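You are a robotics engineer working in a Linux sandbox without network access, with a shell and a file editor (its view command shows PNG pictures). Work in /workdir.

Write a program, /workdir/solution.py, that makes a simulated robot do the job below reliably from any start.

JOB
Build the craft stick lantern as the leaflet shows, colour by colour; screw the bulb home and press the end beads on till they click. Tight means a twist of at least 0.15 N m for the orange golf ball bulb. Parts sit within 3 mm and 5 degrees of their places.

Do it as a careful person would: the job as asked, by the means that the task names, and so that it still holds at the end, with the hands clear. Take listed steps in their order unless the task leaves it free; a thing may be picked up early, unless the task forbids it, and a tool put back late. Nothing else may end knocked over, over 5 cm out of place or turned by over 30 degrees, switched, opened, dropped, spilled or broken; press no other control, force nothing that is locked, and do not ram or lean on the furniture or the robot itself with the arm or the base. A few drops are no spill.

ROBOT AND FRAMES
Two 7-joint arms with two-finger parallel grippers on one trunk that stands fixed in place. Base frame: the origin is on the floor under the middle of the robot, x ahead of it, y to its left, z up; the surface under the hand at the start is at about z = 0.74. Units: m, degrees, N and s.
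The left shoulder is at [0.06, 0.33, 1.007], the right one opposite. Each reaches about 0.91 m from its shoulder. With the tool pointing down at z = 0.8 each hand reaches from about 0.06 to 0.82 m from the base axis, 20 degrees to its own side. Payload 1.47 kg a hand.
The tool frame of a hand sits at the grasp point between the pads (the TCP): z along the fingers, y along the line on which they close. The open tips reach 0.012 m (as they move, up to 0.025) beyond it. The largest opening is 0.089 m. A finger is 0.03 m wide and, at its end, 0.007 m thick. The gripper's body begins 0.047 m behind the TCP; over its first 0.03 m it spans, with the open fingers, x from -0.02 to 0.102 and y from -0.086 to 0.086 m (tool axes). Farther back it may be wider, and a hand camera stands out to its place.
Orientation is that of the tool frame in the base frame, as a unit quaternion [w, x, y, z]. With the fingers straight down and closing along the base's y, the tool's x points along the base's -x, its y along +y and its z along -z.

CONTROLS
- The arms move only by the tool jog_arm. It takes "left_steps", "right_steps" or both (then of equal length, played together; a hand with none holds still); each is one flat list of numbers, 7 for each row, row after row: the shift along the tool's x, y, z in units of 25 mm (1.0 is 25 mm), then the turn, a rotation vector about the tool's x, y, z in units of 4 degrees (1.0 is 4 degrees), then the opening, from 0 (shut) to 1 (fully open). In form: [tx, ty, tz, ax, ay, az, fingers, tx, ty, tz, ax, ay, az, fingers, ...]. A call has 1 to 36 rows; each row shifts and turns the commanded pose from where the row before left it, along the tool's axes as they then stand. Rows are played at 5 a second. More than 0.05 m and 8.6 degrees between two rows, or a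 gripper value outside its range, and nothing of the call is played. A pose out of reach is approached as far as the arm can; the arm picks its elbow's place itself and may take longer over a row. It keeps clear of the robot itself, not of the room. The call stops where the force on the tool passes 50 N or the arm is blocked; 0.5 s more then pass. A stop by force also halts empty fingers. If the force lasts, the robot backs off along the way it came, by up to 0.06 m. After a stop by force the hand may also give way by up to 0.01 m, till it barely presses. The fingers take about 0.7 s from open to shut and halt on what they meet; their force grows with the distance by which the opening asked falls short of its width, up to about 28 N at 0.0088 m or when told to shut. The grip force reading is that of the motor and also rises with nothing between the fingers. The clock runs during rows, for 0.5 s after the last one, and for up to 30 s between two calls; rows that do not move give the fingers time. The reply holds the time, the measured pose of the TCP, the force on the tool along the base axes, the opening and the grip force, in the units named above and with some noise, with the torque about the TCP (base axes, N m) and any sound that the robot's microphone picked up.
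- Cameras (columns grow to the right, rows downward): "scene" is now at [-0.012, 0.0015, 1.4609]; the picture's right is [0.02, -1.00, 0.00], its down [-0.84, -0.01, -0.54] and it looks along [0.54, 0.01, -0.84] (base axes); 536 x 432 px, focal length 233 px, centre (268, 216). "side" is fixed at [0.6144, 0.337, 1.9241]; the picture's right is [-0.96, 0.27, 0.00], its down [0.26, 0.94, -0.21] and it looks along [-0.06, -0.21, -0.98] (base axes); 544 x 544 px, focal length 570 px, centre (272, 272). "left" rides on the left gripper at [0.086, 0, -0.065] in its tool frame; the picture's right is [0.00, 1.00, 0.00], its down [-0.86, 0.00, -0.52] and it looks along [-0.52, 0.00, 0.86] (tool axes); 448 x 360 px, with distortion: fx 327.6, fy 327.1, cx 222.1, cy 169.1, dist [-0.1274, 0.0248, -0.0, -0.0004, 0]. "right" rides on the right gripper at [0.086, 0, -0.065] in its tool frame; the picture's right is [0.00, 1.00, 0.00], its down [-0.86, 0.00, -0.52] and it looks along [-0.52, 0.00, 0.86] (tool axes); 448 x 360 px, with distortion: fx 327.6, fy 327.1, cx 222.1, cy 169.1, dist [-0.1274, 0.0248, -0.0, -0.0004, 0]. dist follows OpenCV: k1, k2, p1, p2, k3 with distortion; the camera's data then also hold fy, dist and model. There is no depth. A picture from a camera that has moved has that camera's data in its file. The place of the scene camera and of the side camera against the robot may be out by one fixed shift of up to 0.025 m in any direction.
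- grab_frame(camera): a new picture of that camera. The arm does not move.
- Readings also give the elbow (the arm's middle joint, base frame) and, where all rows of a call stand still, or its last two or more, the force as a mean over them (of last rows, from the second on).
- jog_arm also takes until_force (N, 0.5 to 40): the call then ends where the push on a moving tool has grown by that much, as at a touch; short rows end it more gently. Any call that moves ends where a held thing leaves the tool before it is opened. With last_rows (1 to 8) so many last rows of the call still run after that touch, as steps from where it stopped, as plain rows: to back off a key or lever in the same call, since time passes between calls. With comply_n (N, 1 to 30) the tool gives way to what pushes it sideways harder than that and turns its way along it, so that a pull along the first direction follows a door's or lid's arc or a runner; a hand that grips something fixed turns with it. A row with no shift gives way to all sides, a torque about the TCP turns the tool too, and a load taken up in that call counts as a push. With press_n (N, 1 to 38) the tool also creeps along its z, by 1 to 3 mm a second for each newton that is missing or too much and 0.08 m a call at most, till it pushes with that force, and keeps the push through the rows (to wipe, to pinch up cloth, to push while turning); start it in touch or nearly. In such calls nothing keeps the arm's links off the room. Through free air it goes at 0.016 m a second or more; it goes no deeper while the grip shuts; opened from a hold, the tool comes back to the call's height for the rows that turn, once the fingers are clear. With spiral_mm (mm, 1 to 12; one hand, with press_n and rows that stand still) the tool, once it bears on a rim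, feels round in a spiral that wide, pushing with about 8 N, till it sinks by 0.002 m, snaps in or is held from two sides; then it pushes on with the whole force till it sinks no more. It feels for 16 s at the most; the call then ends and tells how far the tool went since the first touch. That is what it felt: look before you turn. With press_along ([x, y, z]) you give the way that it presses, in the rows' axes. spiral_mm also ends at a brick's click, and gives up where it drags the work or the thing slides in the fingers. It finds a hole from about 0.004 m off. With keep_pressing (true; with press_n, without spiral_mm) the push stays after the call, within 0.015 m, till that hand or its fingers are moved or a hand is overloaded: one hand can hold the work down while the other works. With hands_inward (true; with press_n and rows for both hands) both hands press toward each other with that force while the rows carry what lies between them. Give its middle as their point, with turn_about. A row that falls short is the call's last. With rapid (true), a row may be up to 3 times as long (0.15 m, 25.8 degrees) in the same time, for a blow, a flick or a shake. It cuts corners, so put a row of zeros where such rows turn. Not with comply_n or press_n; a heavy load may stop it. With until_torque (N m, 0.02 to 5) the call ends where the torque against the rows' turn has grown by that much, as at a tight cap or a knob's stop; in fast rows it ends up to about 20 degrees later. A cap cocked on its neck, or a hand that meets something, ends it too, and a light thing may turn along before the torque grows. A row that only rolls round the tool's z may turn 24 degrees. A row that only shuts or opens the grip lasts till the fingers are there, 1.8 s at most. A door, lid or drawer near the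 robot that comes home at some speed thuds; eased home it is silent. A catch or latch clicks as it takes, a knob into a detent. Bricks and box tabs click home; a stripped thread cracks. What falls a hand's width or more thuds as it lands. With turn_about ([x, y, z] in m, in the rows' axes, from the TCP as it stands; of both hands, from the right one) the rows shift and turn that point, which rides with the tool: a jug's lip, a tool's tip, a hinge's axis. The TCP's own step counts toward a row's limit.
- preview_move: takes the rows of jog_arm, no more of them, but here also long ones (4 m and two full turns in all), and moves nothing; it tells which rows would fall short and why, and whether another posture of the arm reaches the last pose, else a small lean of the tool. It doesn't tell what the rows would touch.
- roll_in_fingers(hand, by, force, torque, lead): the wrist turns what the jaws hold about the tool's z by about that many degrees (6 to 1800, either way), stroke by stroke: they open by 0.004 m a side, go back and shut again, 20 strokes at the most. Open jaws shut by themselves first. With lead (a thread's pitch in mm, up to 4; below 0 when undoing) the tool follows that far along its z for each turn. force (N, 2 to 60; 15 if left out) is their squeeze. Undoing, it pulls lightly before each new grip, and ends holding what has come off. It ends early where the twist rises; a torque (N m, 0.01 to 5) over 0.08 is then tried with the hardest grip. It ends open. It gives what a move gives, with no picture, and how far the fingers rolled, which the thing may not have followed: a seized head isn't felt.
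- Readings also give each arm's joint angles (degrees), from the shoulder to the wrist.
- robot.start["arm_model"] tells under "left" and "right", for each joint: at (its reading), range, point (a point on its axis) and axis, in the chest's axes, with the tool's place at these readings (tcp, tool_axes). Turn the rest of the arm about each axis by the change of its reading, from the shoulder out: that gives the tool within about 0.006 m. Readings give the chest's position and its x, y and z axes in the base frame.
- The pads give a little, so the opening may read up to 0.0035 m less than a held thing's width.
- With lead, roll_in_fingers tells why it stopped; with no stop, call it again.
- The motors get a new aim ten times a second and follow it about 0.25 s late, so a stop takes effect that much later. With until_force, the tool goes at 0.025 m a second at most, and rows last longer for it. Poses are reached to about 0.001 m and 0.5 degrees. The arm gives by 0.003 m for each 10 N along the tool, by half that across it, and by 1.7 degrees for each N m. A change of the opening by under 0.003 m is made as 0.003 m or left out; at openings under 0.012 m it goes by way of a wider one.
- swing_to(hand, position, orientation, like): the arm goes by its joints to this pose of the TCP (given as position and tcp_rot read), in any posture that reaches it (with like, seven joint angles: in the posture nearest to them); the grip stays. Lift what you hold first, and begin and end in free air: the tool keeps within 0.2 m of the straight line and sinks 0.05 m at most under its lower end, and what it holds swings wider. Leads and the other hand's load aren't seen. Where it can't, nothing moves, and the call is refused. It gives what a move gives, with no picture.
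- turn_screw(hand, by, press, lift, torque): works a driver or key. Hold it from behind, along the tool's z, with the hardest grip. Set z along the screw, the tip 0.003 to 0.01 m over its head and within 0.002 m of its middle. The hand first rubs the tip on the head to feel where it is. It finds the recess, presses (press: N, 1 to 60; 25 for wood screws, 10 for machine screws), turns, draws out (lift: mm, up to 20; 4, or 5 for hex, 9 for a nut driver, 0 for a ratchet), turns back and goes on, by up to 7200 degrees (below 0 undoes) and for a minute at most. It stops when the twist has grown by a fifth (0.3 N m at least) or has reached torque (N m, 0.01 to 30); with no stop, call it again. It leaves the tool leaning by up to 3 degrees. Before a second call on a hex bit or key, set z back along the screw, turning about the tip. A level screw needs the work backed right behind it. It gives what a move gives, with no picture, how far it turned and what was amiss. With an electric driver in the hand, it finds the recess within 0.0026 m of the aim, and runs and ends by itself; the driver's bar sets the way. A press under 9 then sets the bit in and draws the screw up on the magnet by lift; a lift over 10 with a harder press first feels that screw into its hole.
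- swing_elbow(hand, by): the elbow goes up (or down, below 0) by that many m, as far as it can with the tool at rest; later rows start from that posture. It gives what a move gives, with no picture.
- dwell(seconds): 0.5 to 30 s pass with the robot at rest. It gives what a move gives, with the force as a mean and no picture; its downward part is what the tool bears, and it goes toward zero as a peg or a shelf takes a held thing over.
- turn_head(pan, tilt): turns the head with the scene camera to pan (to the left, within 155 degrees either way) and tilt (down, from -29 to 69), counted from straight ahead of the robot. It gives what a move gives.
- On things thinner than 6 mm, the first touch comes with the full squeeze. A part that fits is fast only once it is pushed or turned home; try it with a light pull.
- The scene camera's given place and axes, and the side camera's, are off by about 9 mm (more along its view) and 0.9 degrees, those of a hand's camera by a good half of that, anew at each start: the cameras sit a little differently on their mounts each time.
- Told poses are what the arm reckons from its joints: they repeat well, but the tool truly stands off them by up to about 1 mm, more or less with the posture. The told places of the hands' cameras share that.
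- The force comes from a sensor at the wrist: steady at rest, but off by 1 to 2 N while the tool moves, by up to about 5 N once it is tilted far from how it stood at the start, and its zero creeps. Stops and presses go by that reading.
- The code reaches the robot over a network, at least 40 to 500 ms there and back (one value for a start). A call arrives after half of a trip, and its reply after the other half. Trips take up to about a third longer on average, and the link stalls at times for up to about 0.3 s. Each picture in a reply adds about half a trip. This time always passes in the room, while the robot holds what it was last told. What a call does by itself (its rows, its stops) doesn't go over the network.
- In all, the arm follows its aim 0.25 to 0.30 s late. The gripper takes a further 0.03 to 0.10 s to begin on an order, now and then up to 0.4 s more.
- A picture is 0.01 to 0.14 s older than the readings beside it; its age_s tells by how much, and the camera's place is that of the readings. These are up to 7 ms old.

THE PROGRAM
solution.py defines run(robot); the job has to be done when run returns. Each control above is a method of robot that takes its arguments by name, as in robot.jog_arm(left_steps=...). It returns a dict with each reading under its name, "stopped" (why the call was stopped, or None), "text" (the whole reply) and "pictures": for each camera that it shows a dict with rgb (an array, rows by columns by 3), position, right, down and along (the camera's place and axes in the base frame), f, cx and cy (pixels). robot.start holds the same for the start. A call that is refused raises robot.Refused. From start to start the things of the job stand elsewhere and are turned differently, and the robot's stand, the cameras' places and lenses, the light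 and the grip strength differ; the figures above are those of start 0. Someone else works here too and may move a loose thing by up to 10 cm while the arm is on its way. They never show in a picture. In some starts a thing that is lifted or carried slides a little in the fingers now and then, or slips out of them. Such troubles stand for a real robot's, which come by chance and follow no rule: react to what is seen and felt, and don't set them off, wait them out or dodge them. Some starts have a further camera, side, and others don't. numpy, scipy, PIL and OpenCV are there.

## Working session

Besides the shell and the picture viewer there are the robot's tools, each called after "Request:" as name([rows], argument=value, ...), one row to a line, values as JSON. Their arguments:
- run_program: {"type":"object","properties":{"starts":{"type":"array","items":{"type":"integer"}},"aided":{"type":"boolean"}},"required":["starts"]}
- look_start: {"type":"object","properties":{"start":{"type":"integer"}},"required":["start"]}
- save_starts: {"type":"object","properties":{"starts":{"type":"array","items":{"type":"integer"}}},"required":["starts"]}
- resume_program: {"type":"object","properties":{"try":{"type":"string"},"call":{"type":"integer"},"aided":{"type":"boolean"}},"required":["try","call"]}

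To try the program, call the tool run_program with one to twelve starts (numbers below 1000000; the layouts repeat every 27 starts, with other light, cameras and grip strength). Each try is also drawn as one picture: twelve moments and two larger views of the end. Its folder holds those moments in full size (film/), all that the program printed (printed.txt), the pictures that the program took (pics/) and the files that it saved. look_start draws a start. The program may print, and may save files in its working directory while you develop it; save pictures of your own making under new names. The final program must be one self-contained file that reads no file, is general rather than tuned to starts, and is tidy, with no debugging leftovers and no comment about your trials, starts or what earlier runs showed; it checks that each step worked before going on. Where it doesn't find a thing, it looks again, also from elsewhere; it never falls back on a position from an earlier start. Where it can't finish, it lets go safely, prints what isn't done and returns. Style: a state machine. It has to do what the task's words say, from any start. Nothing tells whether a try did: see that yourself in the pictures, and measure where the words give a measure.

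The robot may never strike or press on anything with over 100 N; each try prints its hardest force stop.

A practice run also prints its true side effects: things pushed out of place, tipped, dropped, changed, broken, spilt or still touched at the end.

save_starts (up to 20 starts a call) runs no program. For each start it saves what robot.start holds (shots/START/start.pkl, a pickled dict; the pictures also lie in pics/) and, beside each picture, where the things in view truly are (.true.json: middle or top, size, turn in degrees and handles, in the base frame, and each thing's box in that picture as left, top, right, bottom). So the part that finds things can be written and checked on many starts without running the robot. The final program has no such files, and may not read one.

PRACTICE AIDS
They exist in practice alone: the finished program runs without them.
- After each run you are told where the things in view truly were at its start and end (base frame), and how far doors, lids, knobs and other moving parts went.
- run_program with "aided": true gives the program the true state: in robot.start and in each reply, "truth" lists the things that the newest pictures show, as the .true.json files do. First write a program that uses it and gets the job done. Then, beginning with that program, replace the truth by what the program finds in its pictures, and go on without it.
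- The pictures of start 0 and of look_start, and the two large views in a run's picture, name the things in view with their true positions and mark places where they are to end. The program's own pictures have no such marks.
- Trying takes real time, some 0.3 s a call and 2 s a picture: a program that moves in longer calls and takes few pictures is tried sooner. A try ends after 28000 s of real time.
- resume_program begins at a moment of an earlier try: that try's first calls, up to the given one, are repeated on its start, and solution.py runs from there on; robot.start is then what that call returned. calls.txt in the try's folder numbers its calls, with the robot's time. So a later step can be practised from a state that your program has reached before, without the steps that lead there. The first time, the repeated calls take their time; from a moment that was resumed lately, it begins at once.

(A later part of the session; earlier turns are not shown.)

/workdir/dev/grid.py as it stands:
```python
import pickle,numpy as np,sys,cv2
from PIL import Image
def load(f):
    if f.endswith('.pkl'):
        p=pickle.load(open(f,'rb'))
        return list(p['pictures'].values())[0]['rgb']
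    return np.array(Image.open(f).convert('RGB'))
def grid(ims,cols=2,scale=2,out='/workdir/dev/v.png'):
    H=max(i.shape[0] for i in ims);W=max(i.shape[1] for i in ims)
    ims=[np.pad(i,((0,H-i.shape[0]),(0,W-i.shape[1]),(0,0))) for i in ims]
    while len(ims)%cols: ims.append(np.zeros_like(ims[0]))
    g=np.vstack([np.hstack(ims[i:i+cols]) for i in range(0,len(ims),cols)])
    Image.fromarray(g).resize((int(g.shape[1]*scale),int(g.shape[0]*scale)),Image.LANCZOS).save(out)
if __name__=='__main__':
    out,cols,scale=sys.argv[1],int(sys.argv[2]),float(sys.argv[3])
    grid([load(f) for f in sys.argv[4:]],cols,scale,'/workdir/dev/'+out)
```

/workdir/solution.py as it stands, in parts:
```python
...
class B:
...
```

```bash
mkdir -p /workdir/src; cd /workdir; cat > src/a_geom.py <<'E'
import cv2
import numpy as np
from scipy import ndimage
from scipy.spatial.transform import Rotation

# ---------------------------------------------------------------- poses (4 x 4 matrices, m and degrees)

UP = np.array([0.0, 0.0, 1.0])


def pose(p=(0, 0, 0), R=None):
    T = np.eye(4)
    T[:3, 3] = p
    if R is not None:
        T[:3, :3] = R
    return T


def shift(x=0.0, y=0.0, z=0.0):
    return pose((x, y, z))


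def turn(axis, degrees):
    return pose(R=Rotation.from_euler(axis, degrees, degrees=True).as_matrix())


def twist(v):
    """The pose for a shift v[:3] and a rotation vector v[3:] (radians)."""
    return pose(v[:3], cv2.Rodrigues(np.asarray(v[3:], float))[0])


def inv(T):
    return pose(-T[:3, :3].T @ T[:3, 3], T[:3, :3].T)


def apply(T, points):
    return np.asarray(points) @ T[:3, :3].T + T[:3, 3]


def rotvec(T):
    return Rotation.from_matrix(T[:3, :3]).as_rotvec()


def apart(A, B):
    """Distance and angle between two poses."""
    return norm(A[:3, 3] - B[:3, 3]), np.degrees(norm(rotvec(inv(A) @ B)))


def norm(v):
    return np.linalg.norm(v, axis=-1)


def unit(v):
    return v / np.maximum(norm(v), 1e-12)[..., None]


def heading(v):
    return np.degrees(np.arctan2(v[1], v[0]))


def wrap(degrees, period=360):
    return (degrees + period / 2) % period - period / 2


def frame_from(p, z, x):
    """The pose at p whose z axis is z and whose x axis is as near to x as can be."""
    z = unit(np.asarray(z, float))
    x = unit(x - z * np.dot(x, z))
    return pose(p, np.column_stack([x, np.cross(z, x), z]))


def hand_down(p, yaw, pitch=0.0, roll=0.0):
    """Fingers down with the camera on the side of heading yaw; pitch swings the fingers to that side."""
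    return pose(p) @ turn("z", yaw) @ turn("x", 180) @ turn("y", pitch) @ turn("x", roll)
E
cat > src/b_arm.py <<'E'


# ---------------------------------------------------------------- the arms

MAX_GAP = 0.089


class Trouble(Exception):
    """A step did not work; the state machine decides what follows."""


class Kinematics:
    """Finds elbow-up postures of one arm for many tool poses at once."""

    def __init__(self, model, chest):
        self.at = np.radians(model["at"])
        self.range = np.array(model["range"], float)
        self.points = apply(chest, model["point"])
        self.axes = unit(np.array(model["axis"]) @ chest[:3, :3].T)
        self.tool = chest @ pose(model["tcp"], np.array(model["tool_axes"]).T)
        self.shoulder = self.points[0]

    def forward(self, q):
        """Tool positions and axes, and the joints' points and axes, for postures q (n x 7, radians)."""
        R, t = np.tile(np.eye(3), (len(q), 1, 1)), np.zeros((len(q), 3))
        points, axes = [], []
        for j in range(7):
            points.append(R @ self.points[j] + t)
            axes.append(R @ self.axes[j])
            R = R @ Rotation.from_rotvec(np.outer(q[:, j] - self.at[j], self.axes[j])).as_matrix()
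            t = points[-1] - R @ self.points[j]
        return R @ self.tool[:3, 3] + t, R @ self.tool[:3, :3], np.stack(points, 1), np.stack(axes, 1)

    def solve(self, poses):
        """Postures (degrees) for the poses, and how awkward each is (infinite if out of reach)."""
        T = np.array(poses)
        wrist = T[:, :3, 3] - 0.25 * T[:, :3, 2] - self.shoulder
        q = np.tile(np.radians([0, 15, 0, 100, 0, 55, 0]), (len(T), 1))
        q[:, 0] = np.arctan2(wrist[:, 1], wrist[:, 0]) * np.sign(self.axes[0, 2])
        _, R, _, axes = self.forward(q)
        q[:, 6] = np.arctan2(np.sum(np.cross(R[:, :, 0], T[:, :3, 0]) * axes[:, 6], 1),
                             np.sum(R[:, :, 0] * T[:, :3, 0], 1))
        straight = np.array([0, 0, 1.0, 0, 0.35, 0, 0])
        for i in range(30):
            p, R, points, axes = self.forward(q)
            error = np.hstack([T[:, :3, 3] - p,
                               0.3 * Rotation.from_matrix(T[:, :3, :3] @ R.transpose(0, 2, 1)).as_rotvec()])
            J = np.concatenate([np.cross(axes, p[:, None] - points), 0.3 * axes], 2)
            pull = straight * (2e-3 if i < 12 else 2e-5)
            H = J @ J.transpose(0, 2, 1) + np.diag(pull + (2e-3 if i < 12 else 1e-4))
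            step = np.linalg.solve(H, J @ error[..., None] - (pull * q)[..., None])[..., 0]
            q += step / np.maximum(1, np.abs(step).max(1, keepdims=True) / 0.4)
            q[:, 3] = np.clip(q[:, 3], np.radians(20), np.radians(170))
        q = np.degrees(q)
        q[:, 6] = wrap(q[:, 6])
        margin = np.minimum(q - self.range[:, 0], self.range[:, 1] - q).min(1)
        ok = (norm(error) < 0.002) & (margin > 12) & (q[:, 3] > 32) & (q[:, 3] < 152) & (np.abs(q[:, 4]) < 130)
        cost = (np.maximum(0, 55 - q[:, 3]) / 15) ** 2 + (np.maximum(0, q[:, 3] - 138) / 10) ** 2
        cost += (np.maximum(0, np.abs(q[:, 6]) - 110) / 40) ** 2 + (q[:, 2] / 40) ** 2 + (q[:, 4] / 90) ** 2
        cost += (np.maximum(0, 18 - np.abs(q[:, 5])) / 18) ** 2
        return q, np.where(ok, cost, np.inf)


class Arm:
    """One arm: keeps the commanded pose, turns poses into rows and takes pictures."""

    def __init__(self, robot, name):
        start = robot.start
        self.robot, self.name = robot, name
        self.side = 1 if name == "left" else -1
        chest = pose(start["chest position"], np.array(start["chest axes"]).T)
        self.kin = Kinematics(start["arm_model"][name], chest)
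        self.reply = start
        self.aim = self.tool
        self.opening = MAX_GAP
        self.mount_error = np.eye(4)

    def read(self, what):
        return np.array(self.reply[f"{self.name}_{what}"], float)

    @property
    def tool(self):
        w, x, y, z = self.read("tcp_rot")
        return pose(self.read("position"), Rotation.from_quat([x, y, z, w]).as_matrix())

    @property
    def gap(self):
        return float(self.read("finger_gap"))

    def call(self, control, **arguments):
        try:
            self.reply = getattr(self.robot, control)(**arguments)
        except self.robot.Refused as refusal:
            raise Trouble(f"{control} was refused: {refusal}")
        return self.reply

    def rows_to(self, A, B, step, angle):
        distance, degrees = apart(A, B)
        n = max(1, int(np.ceil(max(distance / step, degrees / angle) - 1e-6)))
        spin = rotvec(inv(A) @ B) / n
        along = A[:3, :3].T @ (B[:3, 3] - A[:3, 3]) / n
        rows = []
        for _ in range(n):
            rows.append([*(along / 0.025), *(np.degrees(spin) / 4), self.opening / MAX_GAP])
            along = cv2.Rodrigues(spin)[0].T @ along
        return rows

    def move(self, *poses, step=0.03, angle=8.0, opening=None, rest=0, **options):
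        """Go straight through the poses; False if the arm was stopped or fell short."""
        if opening is not None:
            self.opening = float(np.clip(opening, 0, MAX_GAP))
        rows = []
        for T in poses:
            rows += self.rows_to(self.aim, T, step, angle)
            self.aim = T
        rows += [[0] * 6 + [self.opening / MAX_GAP]] * rest
        for i in range(0, len(rows), 36):
            steps = [float(v) for row in rows[i:i + 36] for v in row]
            if self.call("jog_arm", **{self.name + "_steps": steps}, **options)["stopped"]:
                break
        distance, degrees = apart(self.tool, self.aim)
        arrived = not self.reply["stopped"] and distance < 0.006 and degrees < 2.5
        if not arrived or "press_n" in options or "comply_n" in options:
            self.aim = self.tool
        return arrived

    def grip(self, opening):
        self.move(opening=opening, rest=1)

    def swing(self, T, q):
        x, y, z, w = Rotation.from_matrix(T[:3, :3]).as_quat()
        self.call("swing_to", hand=self.name, position=T[:3, 3].tolist(),
                  orientation=[float(w), float(x), float(y), float(z)], like=q.tolist())
        self.aim = T
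        if self.reply["stopped"] or apart(self.tool, T)[0] > 0.01:
            self.aim = self.tool
            raise Trouble(f"the {self.name} arm was stopped on its way")
E
cat > dev/dbg.py <<'E'


import pickle, time
class Spy:
    def __init__(s, robot):
        s._r = robot; s.start = robot.start; s.Refused = robot.Refused; s.n = 0; s.log = open('trace.txt', 'w'); s.truth = robot.start.get('truth')
    def __getattr__(s, name):
        f = getattr(s._r, name)
        def g(**kw):
            s.n += 1
            try: r = f(**kw)
            except s._r.Refused as e:
                print(s.n, name, 'REFUSED', e, file=s.log, flush=True); raise
            h = kw.get('hand') or ('left' if 'left_steps' in kw else 'right' if 'right_steps' in kw else None)
            opts = {k: (len(v) // 7 if k.endswith('steps') else v) for k, v in kw.items() if k not in ('like', 'position', 'orientation', 'hand')}
            line = f'{s.n} {name} {opts}'
            if h and 'time_s' in r:
                line += f" t={r['time_s']} {h[0]} p{r[h+'_position']} q{r[h+'_tcp_rot']} F{r[h+'_contact_force']} T{r[h+'_wrist_torque']} g {r[h+'_finger_gap']} {r[h+'_grip_force']} J{r[h+'_joint angles']}"
            if r.get('stopped'): line += ' STOP ' + str(r['stopped'])
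            extra = [l for l in r['text'].split('\n') if not l.startswith(('time_s', 'left_', 'right_', 'chest', 'head', 'taken', 'left joints', 'right joints'))]
            if extra: line += ' | ' + ' | '.join(extra)
            print(line, file=s.log, flush=True)
            if 'truth' in r: s.truth = r['truth']
            return r
        return g
np.set_printoptions(precision=4, suppress=True, linewidth=170)
E
cat > dev/exp1.py <<'E'
MOUNT = pose((0.086, 0, -0.065), np.array([[0,1,0],[-0.8563,0,-0.5165],[-0.5165,0,0.8563]]).T)
def view_pose(target, dist, yaw, pitch):
    T = hand_down((0,0,0), yaw, pitch)
    T[:3,3] = np.array(target) - apply(T @ MOUNT, [0,0,dist])
    return T
def run(robot):
    robot = Spy(robot)
    arms = {h: Arm(robot, h) for h in ('left','right')}
    log = []
    def goto(a, T):
        q, c = a.kin.solve([T]); print(a.name, T[:3,3], q[0].round(), c)
        if not np.isfinite(c[0]): return False
        a.swing(T, q[0]); return True
    def snap(a, name):
        a.move(rest=1)
        r = robot.grab_frame(camera=a.name)
        log.append(dict(name=name, hand=a.name, pic=r['pictures'][a.name], tool=a.tool, aim=a.aim, truth=r.get('truth'), q=a.read('joint angles')))
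    for a in arms.values():
        T=a.aim.copy(); T[2,3]=max(T[2,3],1.06); a.move(T)
        goto(a, hand_down((0.40, 0.42*a.side, 1.08), 90*a.side, 0))
    robot.turn_head(pan=0, tilt=48)
    log.append(dict(name='scene', pic=robot.grab_frame(camera='scene')['pictures']['scene']))
    for h, y in (('right', -0.28), ('left', 0.30)):
        a = arms[h]; s = a.side
        for i, (t, d, yaw, pitch) in enumerate([((0.6,y,0.75),0.42,0,31), ((0.72,y+0.1*s,0.75),0.36,0,40), ((0.62,y,0.75),0.30,90,0), ((0.62,y,0.75),0.30,-90,0),
                    ((0.62,y,0.75),0.30,90,35), ((0.62,y,0.75),0.30,-90,35), ((0.62,y,0.75),0.28,0,10), ((0.62,y,0.75),0.30,0,55),
                    ((0.52,0.0,0.8),0.36,-40*s,25), ((0.80,0.05,0.76),0.38,-25*s,45)]):
            if goto(a, view_pose(t, d, yaw, pitch)): snap(a, f'{h}{i}')
        goto(a, hand_down((0.40, 0.42*a.side, 1.08), 90*a.side, 0))
    pickle.dump(log, open('log.pkl','wb'))
E
cat src/a_geom.py src/b_arm.py dev/dbg.py dev/exp1.py > solution.py
python3 - <<'E'
import pickle,time
exec(open('/workdir/solution.py').read())
d=pickle.load(open('/workdir/shots/0/start.pkl','rb'))
class R: start=d
for h,y in (('right',-0.28),('left',0.3)):
    a=Arm(R,h); s=a.side
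    P=[view_pose(*v) for v in [((0.6,y,0.75),0.42,0,31), ((0.72,y+0.1*s,0.75),0.36,0,40), ((0.62,y,0.75),0.30,90,0), ((0.62,y,0.75),0.30,-90,0),
                    ((0.62,y,0.75),0.30,90,35), ((0.62,y,0.75),0.30,-90,35), ((0.62,y,0.75),0.28,0,10), ((0.62,y,0.75),0.30,0,55),
                    ((0.52,0.0,0.8),0.36,-40*s,25), ((0.80,0.05,0.76),0.38,-25*s,45)]]+[hand_down((0.40, 0.42*a.side, 1.08), 90*a.side, 0), a.tool]
    t=time.time();q,c=a.kin.solve(P);print(time.time()-t)
    for T,qq,cc in zip(P,q,c): print(T[:3,3],qq.round(),cc)
    print(a.kin.forward(a.kin.at[None])[1][0], a.tool)
E
```

```text
0.01118779182434082
[ 0.5605 -0.28    1.07  ] [  6. -17.   1. 129.  -5.  37.  10.] 0.003951411149198804
[ 0.6402 -0.38    1.0006] [ -4.   0.   0. 129.  14.  11. -17.] 0.17235818713367226
[ 0.62   -0.2111  0.9419] [ 12.  21.   0.  94.   0.  65. -78.] 3.0934218577341864e-11
[ 0.62   -0.3489  0.9419] [-2. 18.  0. 97.  0. 64. 88.] 9.642891380918813e-11
[ 0.62   -0.3336  0.9467] [ -17.   24.    4.   94.   34.   75. -115.] 0.16997919949800827
[ 0.62   -0.2264  0.9467] [ 27.  30.  -5.  83. -30.  83. 120.] 0.1921656053659053
[ 0.6474 -0.28    0.9323] [  5.  17.  -0. 103.  -1.  49.   6.] 0.0001666919165361286
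[ 0.5024 -0.28    0.9165] [ 15.  -4.   1. 167.  22. -39.  -7.] inf
[ 0.5106 -0.0079  1.0627] [ 35.  -4.  -0. 114.   3.  44.  -7.] 0.0011771773906637613
[0.7038 0.0051 1.0221] [29. 23. -2. 98. -5. 14.  7.] 0.06062063982437446
[ 0.4  -0.42  1.08] [-15. -25.  -0. 122.   0.  82.  75.] 3.381086031252781e-09
[ 0.4773 -0.1305  0.995 ] [  25.   -2.   -0.  115.    0.   67. -154.] 1.2364225732716327
[[-1.      0.0006 -0.0004]
 [ 0.0006  1.     -0.0003]
 [ 0.0004 -0.0003 -1.    ]] [[-1.      0.      0.      0.4773]
 [ 0.      1.      0.     -0.1305]
 [ 0.      0.     -1.      0.995 ]
 [ 0.      0.      0.      1.    ]]
0.009522199630737305
[0.5605 0.3    1.07  ] [  3. -17.   1. 130.  -3.  37.   6.] 0.00147919966048147
[0.6402 0.4    1.0006] [ -6.   1.   0. 128.  19.  12. -24.] 0.16081171379106934
[0.62   0.369  0.9419] [-4. 19. -0. 97. -0. 64. 86.] 4.881713417993951e-10
[0.62   0.2311 0.9419] [ 10.  20.  -0.  95.  -0.  65. -80.] 4.5459499580572236e-10
[0.62   0.2464 0.9467] [ 25.  29.  -5.  85. -31.  81. 120.] 0.1864243149555866
[0.62   0.3536 0.9467] [ -19.   25.    4.   92.   33.   76. -117.] 0.17260347218524982
[0.6474 0.3    0.9323] [  3.  17.  -0. 104.  -1.  49.   4.] 6.227384102759374e-05
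[0.5024 0.3    0.9165] [  9.  -4.   1. 168.  13. -39.  -4.] inf
[0.5106 0.0079 1.0627] [ 35.  -4.  -0. 114.   3.  44.  -7.] 0.0011616828474192555
[0.7038 0.0949 1.0221] [ 17.  16.   4. 108.  12.  11. -16.] 0.1776906290963302
[0.4  0.42 1.08] [-15. -25.   0. 122.  -0.  82.  75.] 2.2405568810921755e-09
[0.3051 0.6468 1.037 ] [-52. -15.   0. 121.  -0.  74. 128.] 0.19753813822592337
[[-1.     -0.0003  0.0004]
 [-0.0003  1.      0.0007]
 [-0.0004  0.0007 -1.    ]] [[-1.      0.      0.      0.3051]
 [ 0.      1.      0.      0.6468]
 [ 0.      0.     -1.      1.037 ]
 [ 0.      0.      0.      1.    ]]
```

Request:
run_program(starts=[5,12], aided=true)

```text
start 5: the program ran to its end; ended at 87 s after 62 calls; force stops 0; side effects: none; picture: runs/007_start5/film.png
truly, at the start (base frame, m): lantern base middle [0.496, 0.045, 0.813], turned 176.0 degrees; green slat middle [0.496, 0.229, 0.748], turned 145.0 degrees; green slat middle [0.48, -0.258, 0.752], turned 118.0 degrees; yellow slat middle [0.504, 0.419, 0.752], turned 98.0 degrees; yellow slat middle [0.787, 0.31, 0.748], turned 89.0 degrees; red slat middle [0.642, -0.24, 0.756], turned -90.0 degrees; red slat middle [0.642, 0.377, 0.756], turned -90.0 degrees; green slat middle [0.555, -0.24, 0.756], turned -90.0 degrees; green slat middle [0.556, 0.378, 0.756], turned -90.0 degrees; yellow slat middle [0.658, 0.227, 0.752], turned 136.0 degrees; yellow slat middle [0.685, -0.24, 0.756], turned -90.0 degrees; red slat middle [0.685, 0.377, 0.756], turned -90.0 degrees; red slat middle [0.598, -0.24, 0.756], turned -90.0 degrees; handle frame middle [0.839, 0.068, 0.769], turned 53.0 degrees; orange golf ball bulb middle [0.704, -0.411, 0.759], turned -99.0 degrees; blue end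 bead middle [0.746, -0.181, 0.757], turned -118.0 degrees
truly, at the end (base frame, m): lantern base middle [0.496, 0.045, 0.813], turned 176.0 degrees; green slat middle [0.496, 0.229, 0.748], turned 145.0 degrees; green slat middle [0.48, -0.258, 0.752], turned 118.0 degrees; yellow slat middle [0.504, 0.419, 0.752], turned 98.0 degrees; yellow slat middle [0.787, 0.31, 0.748], turned 89.0 degrees; red slat middle [0.642, -0.24, 0.756], turned -90.0 degrees; red slat middle [0.642, 0.377, 0.756], turned -90.0 degrees; green slat middle [0.555, -0.24, 0.756], turned -90.0 degrees; green slat middle [0.556, 0.378, 0.756], turned -90.0 degrees; yellow slat middle [0.658, 0.227, 0.752], turned 136.0 degrees; yellow slat middle [0.685, -0.24, 0.756], turned -90.0 degrees; red slat middle [0.685, 0.377, 0.756], turned -90.0 degrees; red slat middle [0.598, -0.24, 0.756], turned -90.0 degrees; handle frame middle [0.839, 0.068, 0.769], turned 53.0 degrees; orange golf ball bulb middle [0.704, -0.411, 0.759], turned -99.0 degrees; blue end bead middle [0.746, -0.181, 0.757], turned -118.0 degrees
left [0.4  0.42 1.08] [-15. -25.   0. 122.  -0.  82.  75.] [0.]
right [ 0.4  -0.42  1.08] [-15. -25.   0. 122.  -0.  82.  75.] [0.]
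right [ 0.5605 -0.28    1.07  ] [  6. -17.   1. 129.  -5.  37.  10.] [0.004]
right [ 0.6402 -0.38    1.0006] [ -4.   0.   0. 129.  14.  11. -17.] [0.1711]
right [ 0.62   -0.2111  0.9419] [ 12.  21.  -0.  94.  -0.  65. -78.] [0.]
right [ 0.62   -0.3489  0.9419] [-2. 18. -0. 98. -0. 64. 88.] [0.]
right [ 0.62   -0.3336  0.9467] [ -17.   24.    4.   94.   34.   75. -115.] [0.1698]
right [ 0.62   -0.2264  0.9467] [ 27.  30.  -5.  83. -30.  83. 120.] [0.1922]
right [ 0.6474 -0.28    0.9323] [  5.  17.  -0. 103.  -1.  49.   6.] [0.0002]
right [ 0.5024 -0.28    0.9165] [ 15.  -4.   1. 167.  22. -39.  -7.] [inf]
right [ 0.5106 -0.0079  1.0627] [ 35.  -4.  -0. 114.   3.  44.  -7.] [0.0012]
right [0.7038 0.0051 1.0221] [29. 23. -2. 98. -5. 14.  7.] [0.06]
right [ 0.4  -0.42  1.08] [-15. -25.   0. 122.  -0.  82.  75.] [0.]
left [0.5605 0.3    1.07  ] [  3. -17.   1. 130.  -3.  37.   6.] [0.0015]
left [0.6402 0.4    1.0006] [ -6.   1.   0. 128.  19.  12. -24.] [0.1594]
left [0.62   0.369  0.9419] [-4. 19. -0. 97. -0. 64. 86.] [0.]
left [0.62   0.2311 0.9419] [ 10.  20.  -0.  95.  -0.  65. -80.] [0.]
left [0.62   0.2464 0.9467] [ 25.  29.  -5.  85. -31.  81. 120.] [0.1864]
left [0.62   0.3536 0.9467] [ -19.   25.    4.   92.   33.   76. -117.] [0.1726]
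left [0.6474 0.3    0.9323] [  3.  17.  -0. 104.  -1.  49.   3.] [0.0001]
left [0.5024 0.3    0.9165] [  9.  -4.   1. 168.  13. -39.  -4.] [inf]
left [0.5106 0.0079 1.0627] [ 35.  -4.  -0. 114.   3.  44.  -7.] [0.0012]
left [0.7038 0.0949 1.0221] [ 17.  16.   4. 108.  12.  11. -16.] [0.1768]
left [0.4  0.42 1.08] [-15. -25.   0. 122.  -0.  82.  75.] [0.]

start 12: the program ran to its end; ended at 100 s after 62 calls; force stops 0; side effects: none; picture: runs/007_start12/film.png
truly, at the start (base frame, m): lantern base middle [0.485, -0.121, 0.813], turned -155.0 degrees; green slat middle [0.587, 0.264, 0.756], turned -85.0 degrees; green slat middle [0.401, -0.317, 0.748], turned -46.0 degrees; yellow slat middle [0.501, 0.256, 0.756], turned -85.0 degrees; yellow slat middle [0.729, 0.297, 0.752], turned -101.0 degrees; red slat middle [0.642, -0.34, 0.756], turned -90.0 degrees; red slat middle [0.63, 0.267, 0.756], turned -85.0 degrees; green slat middle [0.555, -0.34, 0.756], turned -90.0 degrees; green slat middle [0.544, 0.26, 0.756], turned -85.0 degrees; yellow slat middle [0.51, 0.151, 0.752], turned 6.0 degrees; yellow slat middle [0.685, -0.34, 0.756], turned -90.0 degrees; red slat middle [0.674, 0.297, 0.756], turned -84.0 degrees; red slat middle [0.599, -0.34, 0.756], turned -90.0 degrees; handle frame middle [0.708, 0.012, 0.769], turned 92.0 degrees; orange golf ball bulb middle [0.759, -0.465, 0.762], turned 80.0 degrees; blue end bead middle [0.728, -0.285, 0.757], turned 90.0 degrees
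truly, at the end (base frame, m): lantern base middle [0.485, -0.121, 0.813], turned -155.0 degrees; green slat middle [0.587, 0.264, 0.756], turned -85.0 degrees; green slat middle [0.401, -0.317, 0.748], turned -46.0 degrees; yellow slat middle [0.501, 0.256, 0.756], turned -85.0 degrees; yellow slat middle [0.729, 0.297, 0.752], turned -101.0 degrees; red slat middle [0.642, -0.34, 0.756], turned -90.0 degrees; red slat middle [0.63, 0.267, 0.756], turned -85.0 degrees; green slat middle [0.555, -0.34, 0.756], turned -90.0 degrees; green slat middle [0.544, 0.26, 0.756], turned -85.0 degrees; yellow slat middle [0.51, 0.151, 0.752], turned 6.0 degrees; yellow slat middle [0.685, -0.34, 0.756], turned -90.0 degrees; red slat middle [0.674, 0.297, 0.756], turned -84.0 degrees; red slat middle [0.599, -0.34, 0.756], turned -90.0 degrees; handle frame middle [0.708, 0.012, 0.769], turned 92.0 degrees; orange golf ball bulb middle [0.759, -0.465, 0.762], turned 80.0 degrees; blue end bead middle [0.728, -0.285, 0.757], turned 90.0 degrees
left [0.4  0.42 1.08] [-15. -25.   0. 122.  -0.  82.  75.] [0.]
right [ 0.4  -0.42  1.08] [-15. -25.   0. 122.  -0.  82.  75.] [0.]
right [ 0.5605 -0.28    1.07  ] [  6. -17.   1. 129.  -5.  37.  10.] [0.004]
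right [ 0.6402 -0.38    1.0006] [ -4.   0.   0. 129.  14.  11. -17.] [0.171]
right [ 0.62   -0.2111  0.9419] [ 12.  21.  -0.  94.  -0.  65. -78.] [0.]
right [ 0.62   -0.3489  0.9419] [-2. 18. -0. 97. -0. 64. 88.] [0.]
right [ 0.62   -0.3336  0.9467] [ -17.   24.    4.   94.   34.   75. -115.] [0.1697]
right [ 0.62   -0.2264  0.9467] [ 27.  30.  -5.  83. -30.  83. 120.] [0.1918]
right [ 0.6474 -0.28    0.9323] [  5.  17.  -0. 103.  -1.  49.   6.] [0.0002]
right [ 0.5024 -0.28    0.9165] [ 15.  -4.   1. 167.  22. -39.  -7.] [inf]
right [ 0.5106 -0.0079  1.0627] [ 35.  -4.  -0. 114.   3.  44.  -7.] [0.0012]
right [0.7038 0.0051 1.0221] [29. 23. -2. 98. -5. 14.  7.] [0.0596]
right [ 0.4  -0.42  1.08] [-15. -25.   0. 122.  -0.  82.  75.] [0.]
left [0.5605 0.3    1.07  ] [  3. -17.   1. 130.  -3.  37.   6.] [0.0015]
left [0.6402 0.4    1.0006] [ -6.   1.   0. 128.  19.  12. -24.] [0.1588]
left [0.62   0.369  0.9419] [-4. 19. -0. 97. -0. 64. 86.] [0.]
left [0.62   0.2311 0.9419] [ 10.  20.  -0.  95.  -0.  65. -80.] [0.]
left [0.62   0.2464 0.9467] [ 25.  29.  -5.  85. -31.  81. 120.] [0.186]
left [0.62   0.3536 0.9467] [ -19.   25.    4.   92.   33.   76. -117.] [0.1724]
left [0.6474 0.3    0.9323] [  3.  17.  -0. 104.  -1.  49.   3.] [0.0001]
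left [0.5024 0.3    0.9165] [  9.  -4.   1. 168.  13. -39.  -4.] [inf]
left [0.5106 0.0079 1.0627] [ 35.  -4.  -0. 114.   3.  44.  -7.] [0.0012]
left [0.7038 0.0949 1.0221] [ 17.  16.   4. 108.  12.  11. -16.] [0.1758]
left [0.4  0.42 1.08] [-15. -25.   0. 122.  -0.  82.  75.] [0.]
```

```bash
cd /workdir; ls runs; cut -c1-260 runs/007_start5/trace.txt | head -24; tail -1 runs/007_start5/trace.txt
```

```text
002_start1
004_start0
005_start0
006_start19
007_start12
007_start5
1 jog_arm {'left_steps': 1} t=0.8 l p[0.3978, 0.236, 1.0595] q[0.0, 0.0, 1.0, 0.0] F[0.0, -0.1, -0.1] T[0.02, 0.01, -0.01] g 0.0888 0.1 J[36.1, -26.3, -16.3, 125.8, -7.2, 79.7, -157.3]
2 swing_to {} t=6.2 l p[0.4002, 0.4201, 1.0798] q[0.001, 0.706, 0.708, -0.001] F[-0.1, -0.2, 0.0] T[0.03, -0.02, -0.01] g 0.0888 0.1 J[-16.8, -24.5, 1.4, 122.1, 0.8, 82.4, 74.5]
3 jog_arm {'right_steps': 2} t=7.2 r p[0.4652, -0.6491, 1.0597] q[0.0, 0.0, 1.0, 0.001] F[0.1, 0.2, -0.2] T[-0.03, 0.02, -0.01] g 0.0888 0.2 J[-35.1, 7.3, -3.4, 93.0, 0.5, 79.8, 141.4]
4 swing_to {} t=9.3 r p[0.3993, -0.4199, 1.0798] q[0.0, 0.709, -0.705, 0.002] F[-0.2, 0.6, 0.1] T[-0.11, -0.03, 0.0] g 0.0888 0.0 J[-15.6, -24.9, 0.6, 122.6, 0.1, 82.1, 74.8]
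5 turn_head {'pan': 0, 'tilt': 48}
6 grab_frame {'camera': 'scene'}
7 swing_to {} t=12.5 r p[0.5605, -0.2801, 1.0703] q[-0.001, 0.964, 0.001, 0.266] F[-0.6, 0.5, -0.2] T[-0.06, -0.09, -0.03] g 0.0888 0.1 J[4.8, -16.8, 1.7, 129.2, -4.4, 37.1, 9.2]
8 jog_arm {'right_steps': 1} t=13.3 r p[0.5604, -0.2802, 1.0704] q[-0.001, 0.964, 0.0, 0.266] F[-0.6, 0.4, -0.2] T[-0.05, -0.11, -0.03] g 0.0888 0.0 J[4.8, -16.8, 1.7, 129.2, -4.4, 37.0, 9.3]
9 grab_frame {'camera': 'right'}
10 swing_to {} t=14.8 r p[0.6404, -0.38, 1.0006] q[-0.001, 0.94, -0.001, 0.34] F[-0.8, 0.3, -0.4] T[-0.03, -0.15, -0.02] g 0.0888 0.1 J[5.2, 0.1, -9.5, 129.0, 14.4, 11.5, -17.3]
11 jog_arm {'right_steps': 1} t=15.6 r p[0.6405, -0.3798, 1.0006] q[0.0, 0.94, -0.001, 0.341] F[-1.1, 0.3, -0.3] T[-0.04, -0.14, -0.03] g 0.0888 0.0 J[5.2, 0.1, -9.5, 129.1, 14.2, 11.3, -17.1]
12 grab_frame {'camera': 'right'}
13 swing_to {} t=17.6 r p[0.62, -0.211, 0.9415] q[-0.001, 0.706, 0.708, 0.001] F[-0.2, 0.1, -0.4] T[-0.02, -0.04, 0.0] g 0.0888 0.2 J[12.6, 20.8, -0.8, 94.1, 0.4, 65.1, -78.4]
14 jog_arm {'right_steps': 1} t=18.4 r p[0.62, -0.2111, 0.9416] q[-0.001, 0.707, 0.707, 0.001] F[-0.3, 0.2, -0.3] T[-0.03, -0.05, 0.0] g 0.0888 0.1 J[12.6, 20.8, -0.8, 94.2, 0.5, 65.0, -78.3]
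15 grab_frame {'camera': 'right'}
16 swing_to {} t=22.6 r p[0.6205, -0.3496, 0.9422] q[0.001, -0.706, 0.708, 0.001] F[-0.3, 0.4, -0.3] T[-0.06, -0.04, 0.0] g 0.0888 0.1 J[0.5, 18.5, -2.9, 97.4, 1.1, 64.1, 87.4]
17 jog_arm {'right_steps': 1} t=23.4 r p[0.6206, -0.3494, 0.9421] q[0.001, -0.707, 0.707, 0.001] F[-0.4, 0.4, -0.3] T[-0.06, -0.05, 0.0] g 0.0888 0.0 J[0.5, 18.5, -2.9, 97.4, 1.1, 64.1, 87.3]
18 grab_frame {'camera': 'right'}
19 swing_to {} t=28.2 r p[0.6202, -0.3335, 0.9468] q[-0.211, 0.675, 0.674, 0.213] F[-0.7, 0.2, -0.2] T[-0.02, -0.1, -0.07] g 0.0888 0.1 J[-17.8, 23.6, 5.4, 93.6, 33.2, 74.3, -115.1]
20 jog_arm {'right_steps': 1} t=29.0 r p[0.6202, -0.3334, 0.9466] q[-0.212, 0.675, 0.674, 0.212] F[-0.6, 0.2, -0.3] T[-0.02, -0.09, -0.06] g 0.0888 0.1 J[-17.8, 23.6, 5.4, 93.6, 33.2, 74.3, -115.0]
21 grab_frame {'camera': 'right'}
22 swing_to {} t=34.5 r p[0.6201, -0.2262, 0.9468] q[0.213, 0.675, -0.674, 0.211] F[-0.5, 0.3, -0.3] T[-0.06, -0.06, 0.06] g 0.0888 0.0 J[26.2, 30.4, -4.1, 82.5, -30.0, 83.0, 120.2]
23 jog_arm {'right_steps': 1} t=35.3 r p[0.62, -0.2262, 0.9468] q[0.213, 0.676, -0.673, 0.211] F[-0.5, 0.4, -0.4] T[-0.08, -0.06, 0.07] g 0.0888 0.0 J[26.2, 30.4, -4.1, 82.5, -30.0, 83.0, 120.2]
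24 grab_frame {'camera': 'right'}
62 swing_to {} t=86.7 l p[0.3994, 0.4202, 1.0799] q[0.001, 0.707, 0.707, -0.002] F[0.1, -0.2, -0.1] T[0.04, 0.01, 0.01] g 0.0888 0.0 J[-14.0, -24.5, -0.8, 122.1, -0.2, 82.6, 75.4]
```

```bash
cd /workdir; cat > dev/showlog.py <<'E'
import pickle,sys
sys.path.insert(0,'/workdir/dev')
from grid import grid
L=pickle.load(open(sys.argv[1]+'/log.pkl','rb'))
names=sys.argv[4:]
grid([e['pic']['rgb'] for e in L if not names or e['name'] in names],int(sys.argv[2]),float(sys.argv[3]))
E
python3 dev/showlog.py runs/007_start12 4 1 right0 right1 right2 right4 right6 right8 right9 left0 left1 left5 left8 left9
python3 - <<'E'
import pickle
exec(open('/workdir/solution.py').read())
L=pickle.load(open('/workdir/runs/007_start12/log.pkl','rb'))
for e in L[1:]:
    p=e['pic'];C=pose(p['position'],np.array([p['right'],p['down'],p['along']]).T)
    D=inv(e['tool'])@C@inv(MOUNT)
    print(e['name'],(inv(e['tool'])@C)[:3,3]*1000, np.degrees(rotvec(D)).round(2), ((C@inv(MOUNT))[:3,3]-e['tool'][:3,3])*1000,(e['tool'][:3,3]-e['aim'][:3,3])*1000)
E
```

```text
right0 [ 87.1032   1.0288 -64.7107] [ 0.02 -0.08  0.12] [ 0.9504 -0.8297  0.3738] [ 0.225  -0.3     0.1051]
right1 [ 87.2948   0.6816 -64.8698] [-0.03 -0.04  0.01] [ 1.0096 -0.6981  0.7458] [-0.4888 -0.3    -0.0943]
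right2 [ 85.3246   0.5658 -65.5637] [ 0.1  -0.   -0.05] [ 0.5297 -0.684   0.567 ] [ 0.1   0.05 -0.29]
right3 [ 87.1146  -0.5467 -65.2467] [-0.02 -0.03 -0.01] [ 0.4962 -1.076   0.2849] [-0.5  -0.35  0.11]
right4 [ 85.7603   0.6123 -65.6546] [ 0.02 -0.01  0.01] [ 0.5678 -0.5877  0.4049] [ 0.2    -0.117  -0.4352]
right5 [ 87.145   -0.8474 -64.4841] [-0.05 -0.1  -0.02] [ 0.7554 -1.0541  0.2851] [ 0.1     0.117  -0.1352]
right6 [ 86.9054   0.7691 -65.2158] [ 0.01 -0.02  0.05] [ 0.8349 -0.6704  0.3901] [0.318  0.1    0.0118]
right8 [ 86.2262   0.8744 -65.6178] [-0.03 -0.   -0.05] [ 0.5787 -0.7935  0.6593] [-0.0289  0.2633 -0.0122]
right9 [ 86.8296   1.1034 -64.9768] [ 0.05 -0.08  0.08] [ 0.8097 -0.6444  0.5773] [ 0.3079 -0.2375  0.001 ]
left0 [ 85.7137   0.0697 -65.3087] [ 0.1  -0.07  0.03] [-0.5196  0.0903  0.1617] [ 0.025  -0.1     0.2051]
left1 [ 85.9441  -0.1171 -65.2797] [-0.06 -0.09  0.02] [-0.3866  0.0922  0.2179] [ 0.0112  0.3    -0.2943]
left2 [ 86.2065  -0.8356 -64.8211] [ 0.04 -0.04 -0.09] [-0.7502  0.152  -0.1152] [ 0.2   0.25 -0.19]
left3 [ 86.3065   0.853  -64.6232] [-0.06 -0.11 -0.05] [-0.9864 -0.18   -0.2051] [ 0.6   0.05 -0.29]
left4 [ 86.7515  -0.3581 -64.8437] [0.12 0.03 0.1 ] [-0.6367  0.7641  0.2811] [-0.6     0.083   0.0648]
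left5 [ 86.4419   0.7541 -64.9939] [-0.08 -0.02 -0.06] [-0.9523 -0.3399  0.2592] [-0.1    -0.283   0.0648]
left6 [ 85.4116   0.028  -65.1892] [-0.02 -0.13  0.04] [-0.7928  0.0184  0.2456] [ 0.118  -0.1     0.0118]
left8 [ 85.5457   0.2699 -65.1066] [-0.04 -0.11  0.05] [-0.6476  0.2397  0.0017] [-0.2289 -0.2633  0.0878]
left9 [ 86.0174   0.0364 -65.238 ] [-0.13 -0.12  0.05] [-0.3864  0.0666  0.2054] [ 0.1079  0.3375 -0.099 ]
```

View /workdir/dev/v.png

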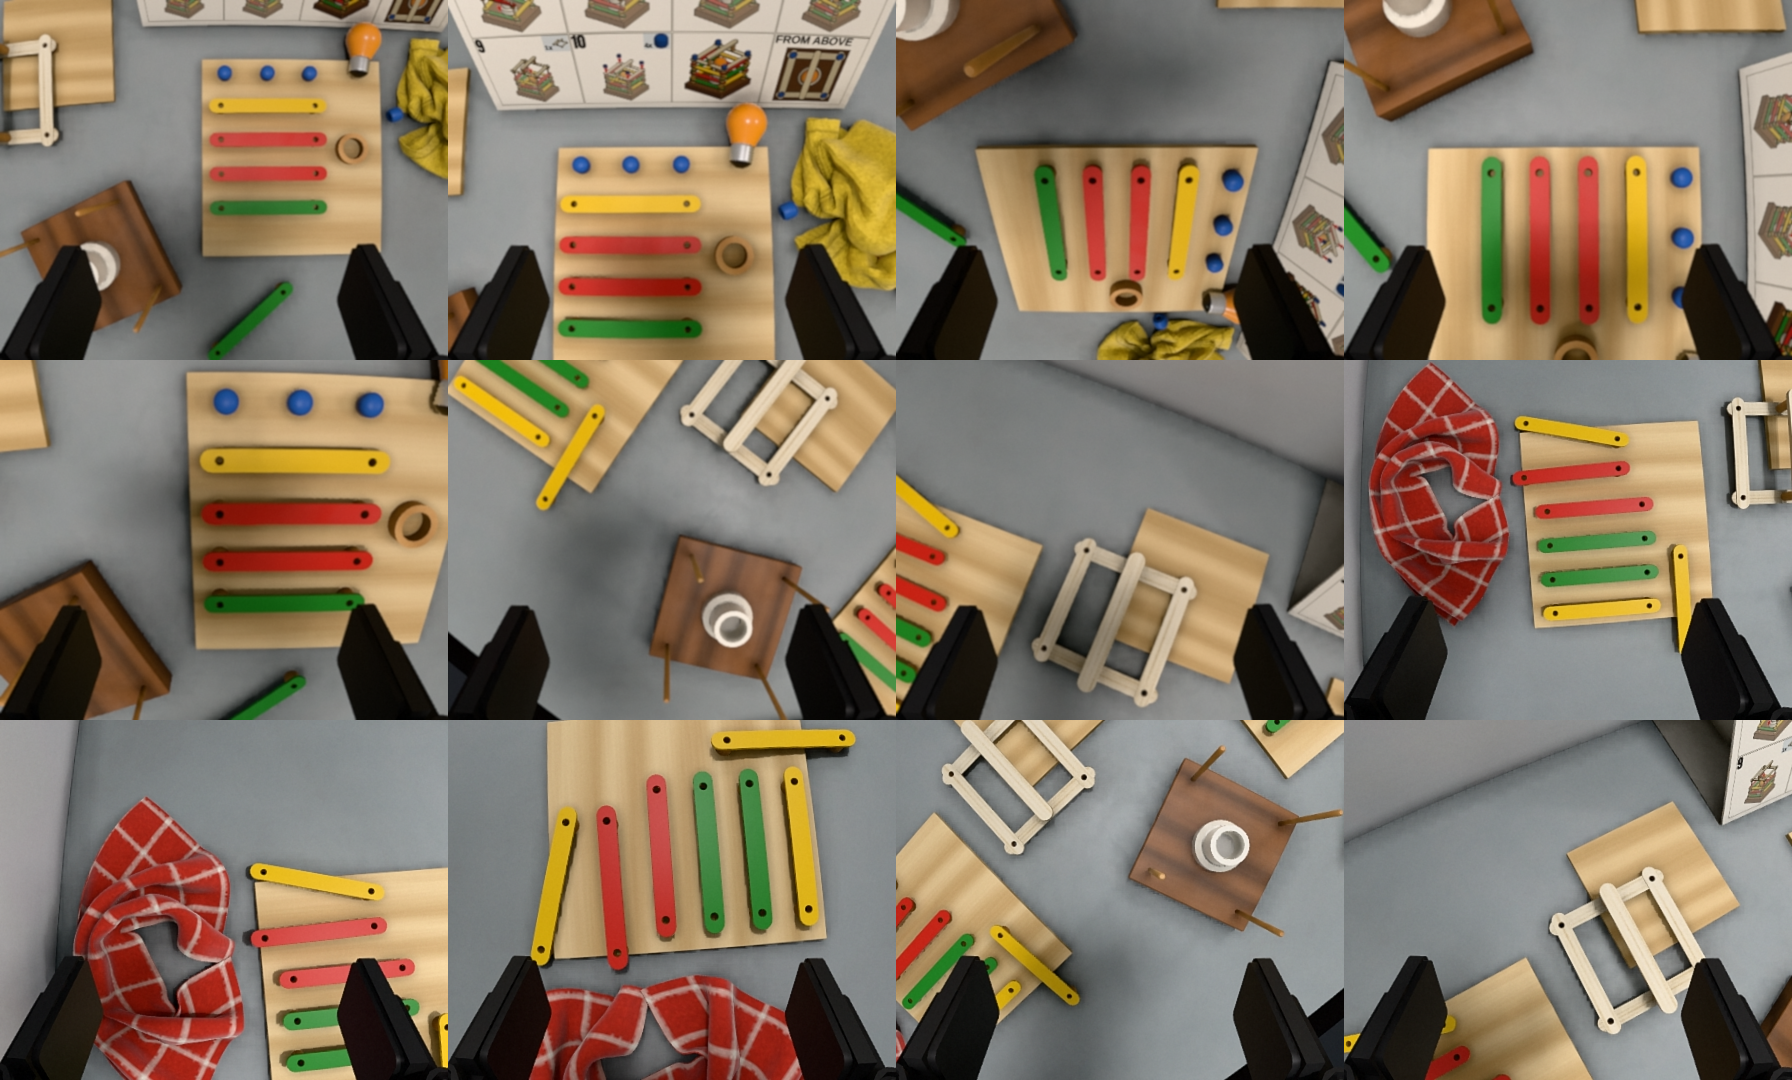

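```bash
cd /workdir; python3 - <<'E'
import pickle,sys,cv2
sys.path.insert(0,'dev')
from grid import grid
A={e['name']:e['pic']['rgb'] for e in pickle.load(open('runs/007_start12/log.pkl','rb'))}
B={e['name']:e['pic']['rgb'] for e in pickle.load(open('runs/007_start5/log.pkl','rb'))}
def c(im,x,y,r=45,s=4): 
    import numpy as np
    im=np.pad(im,((r,r),(r,r),(0,0)));return cv2.resize(im[y:y+2*r,x:x+2*r],(448,360+88),interpolation=cv2.INTER_CUBIC)[44:-44]
grid([c(A['right1'],340,210),c(A['right2'],264,320),c(A['right0'],395,115),c(A['right2'],330,200),B['right0'],B['right1'],B['left1'],B['left9']],4,1)
E
```

```text
(no output)
```

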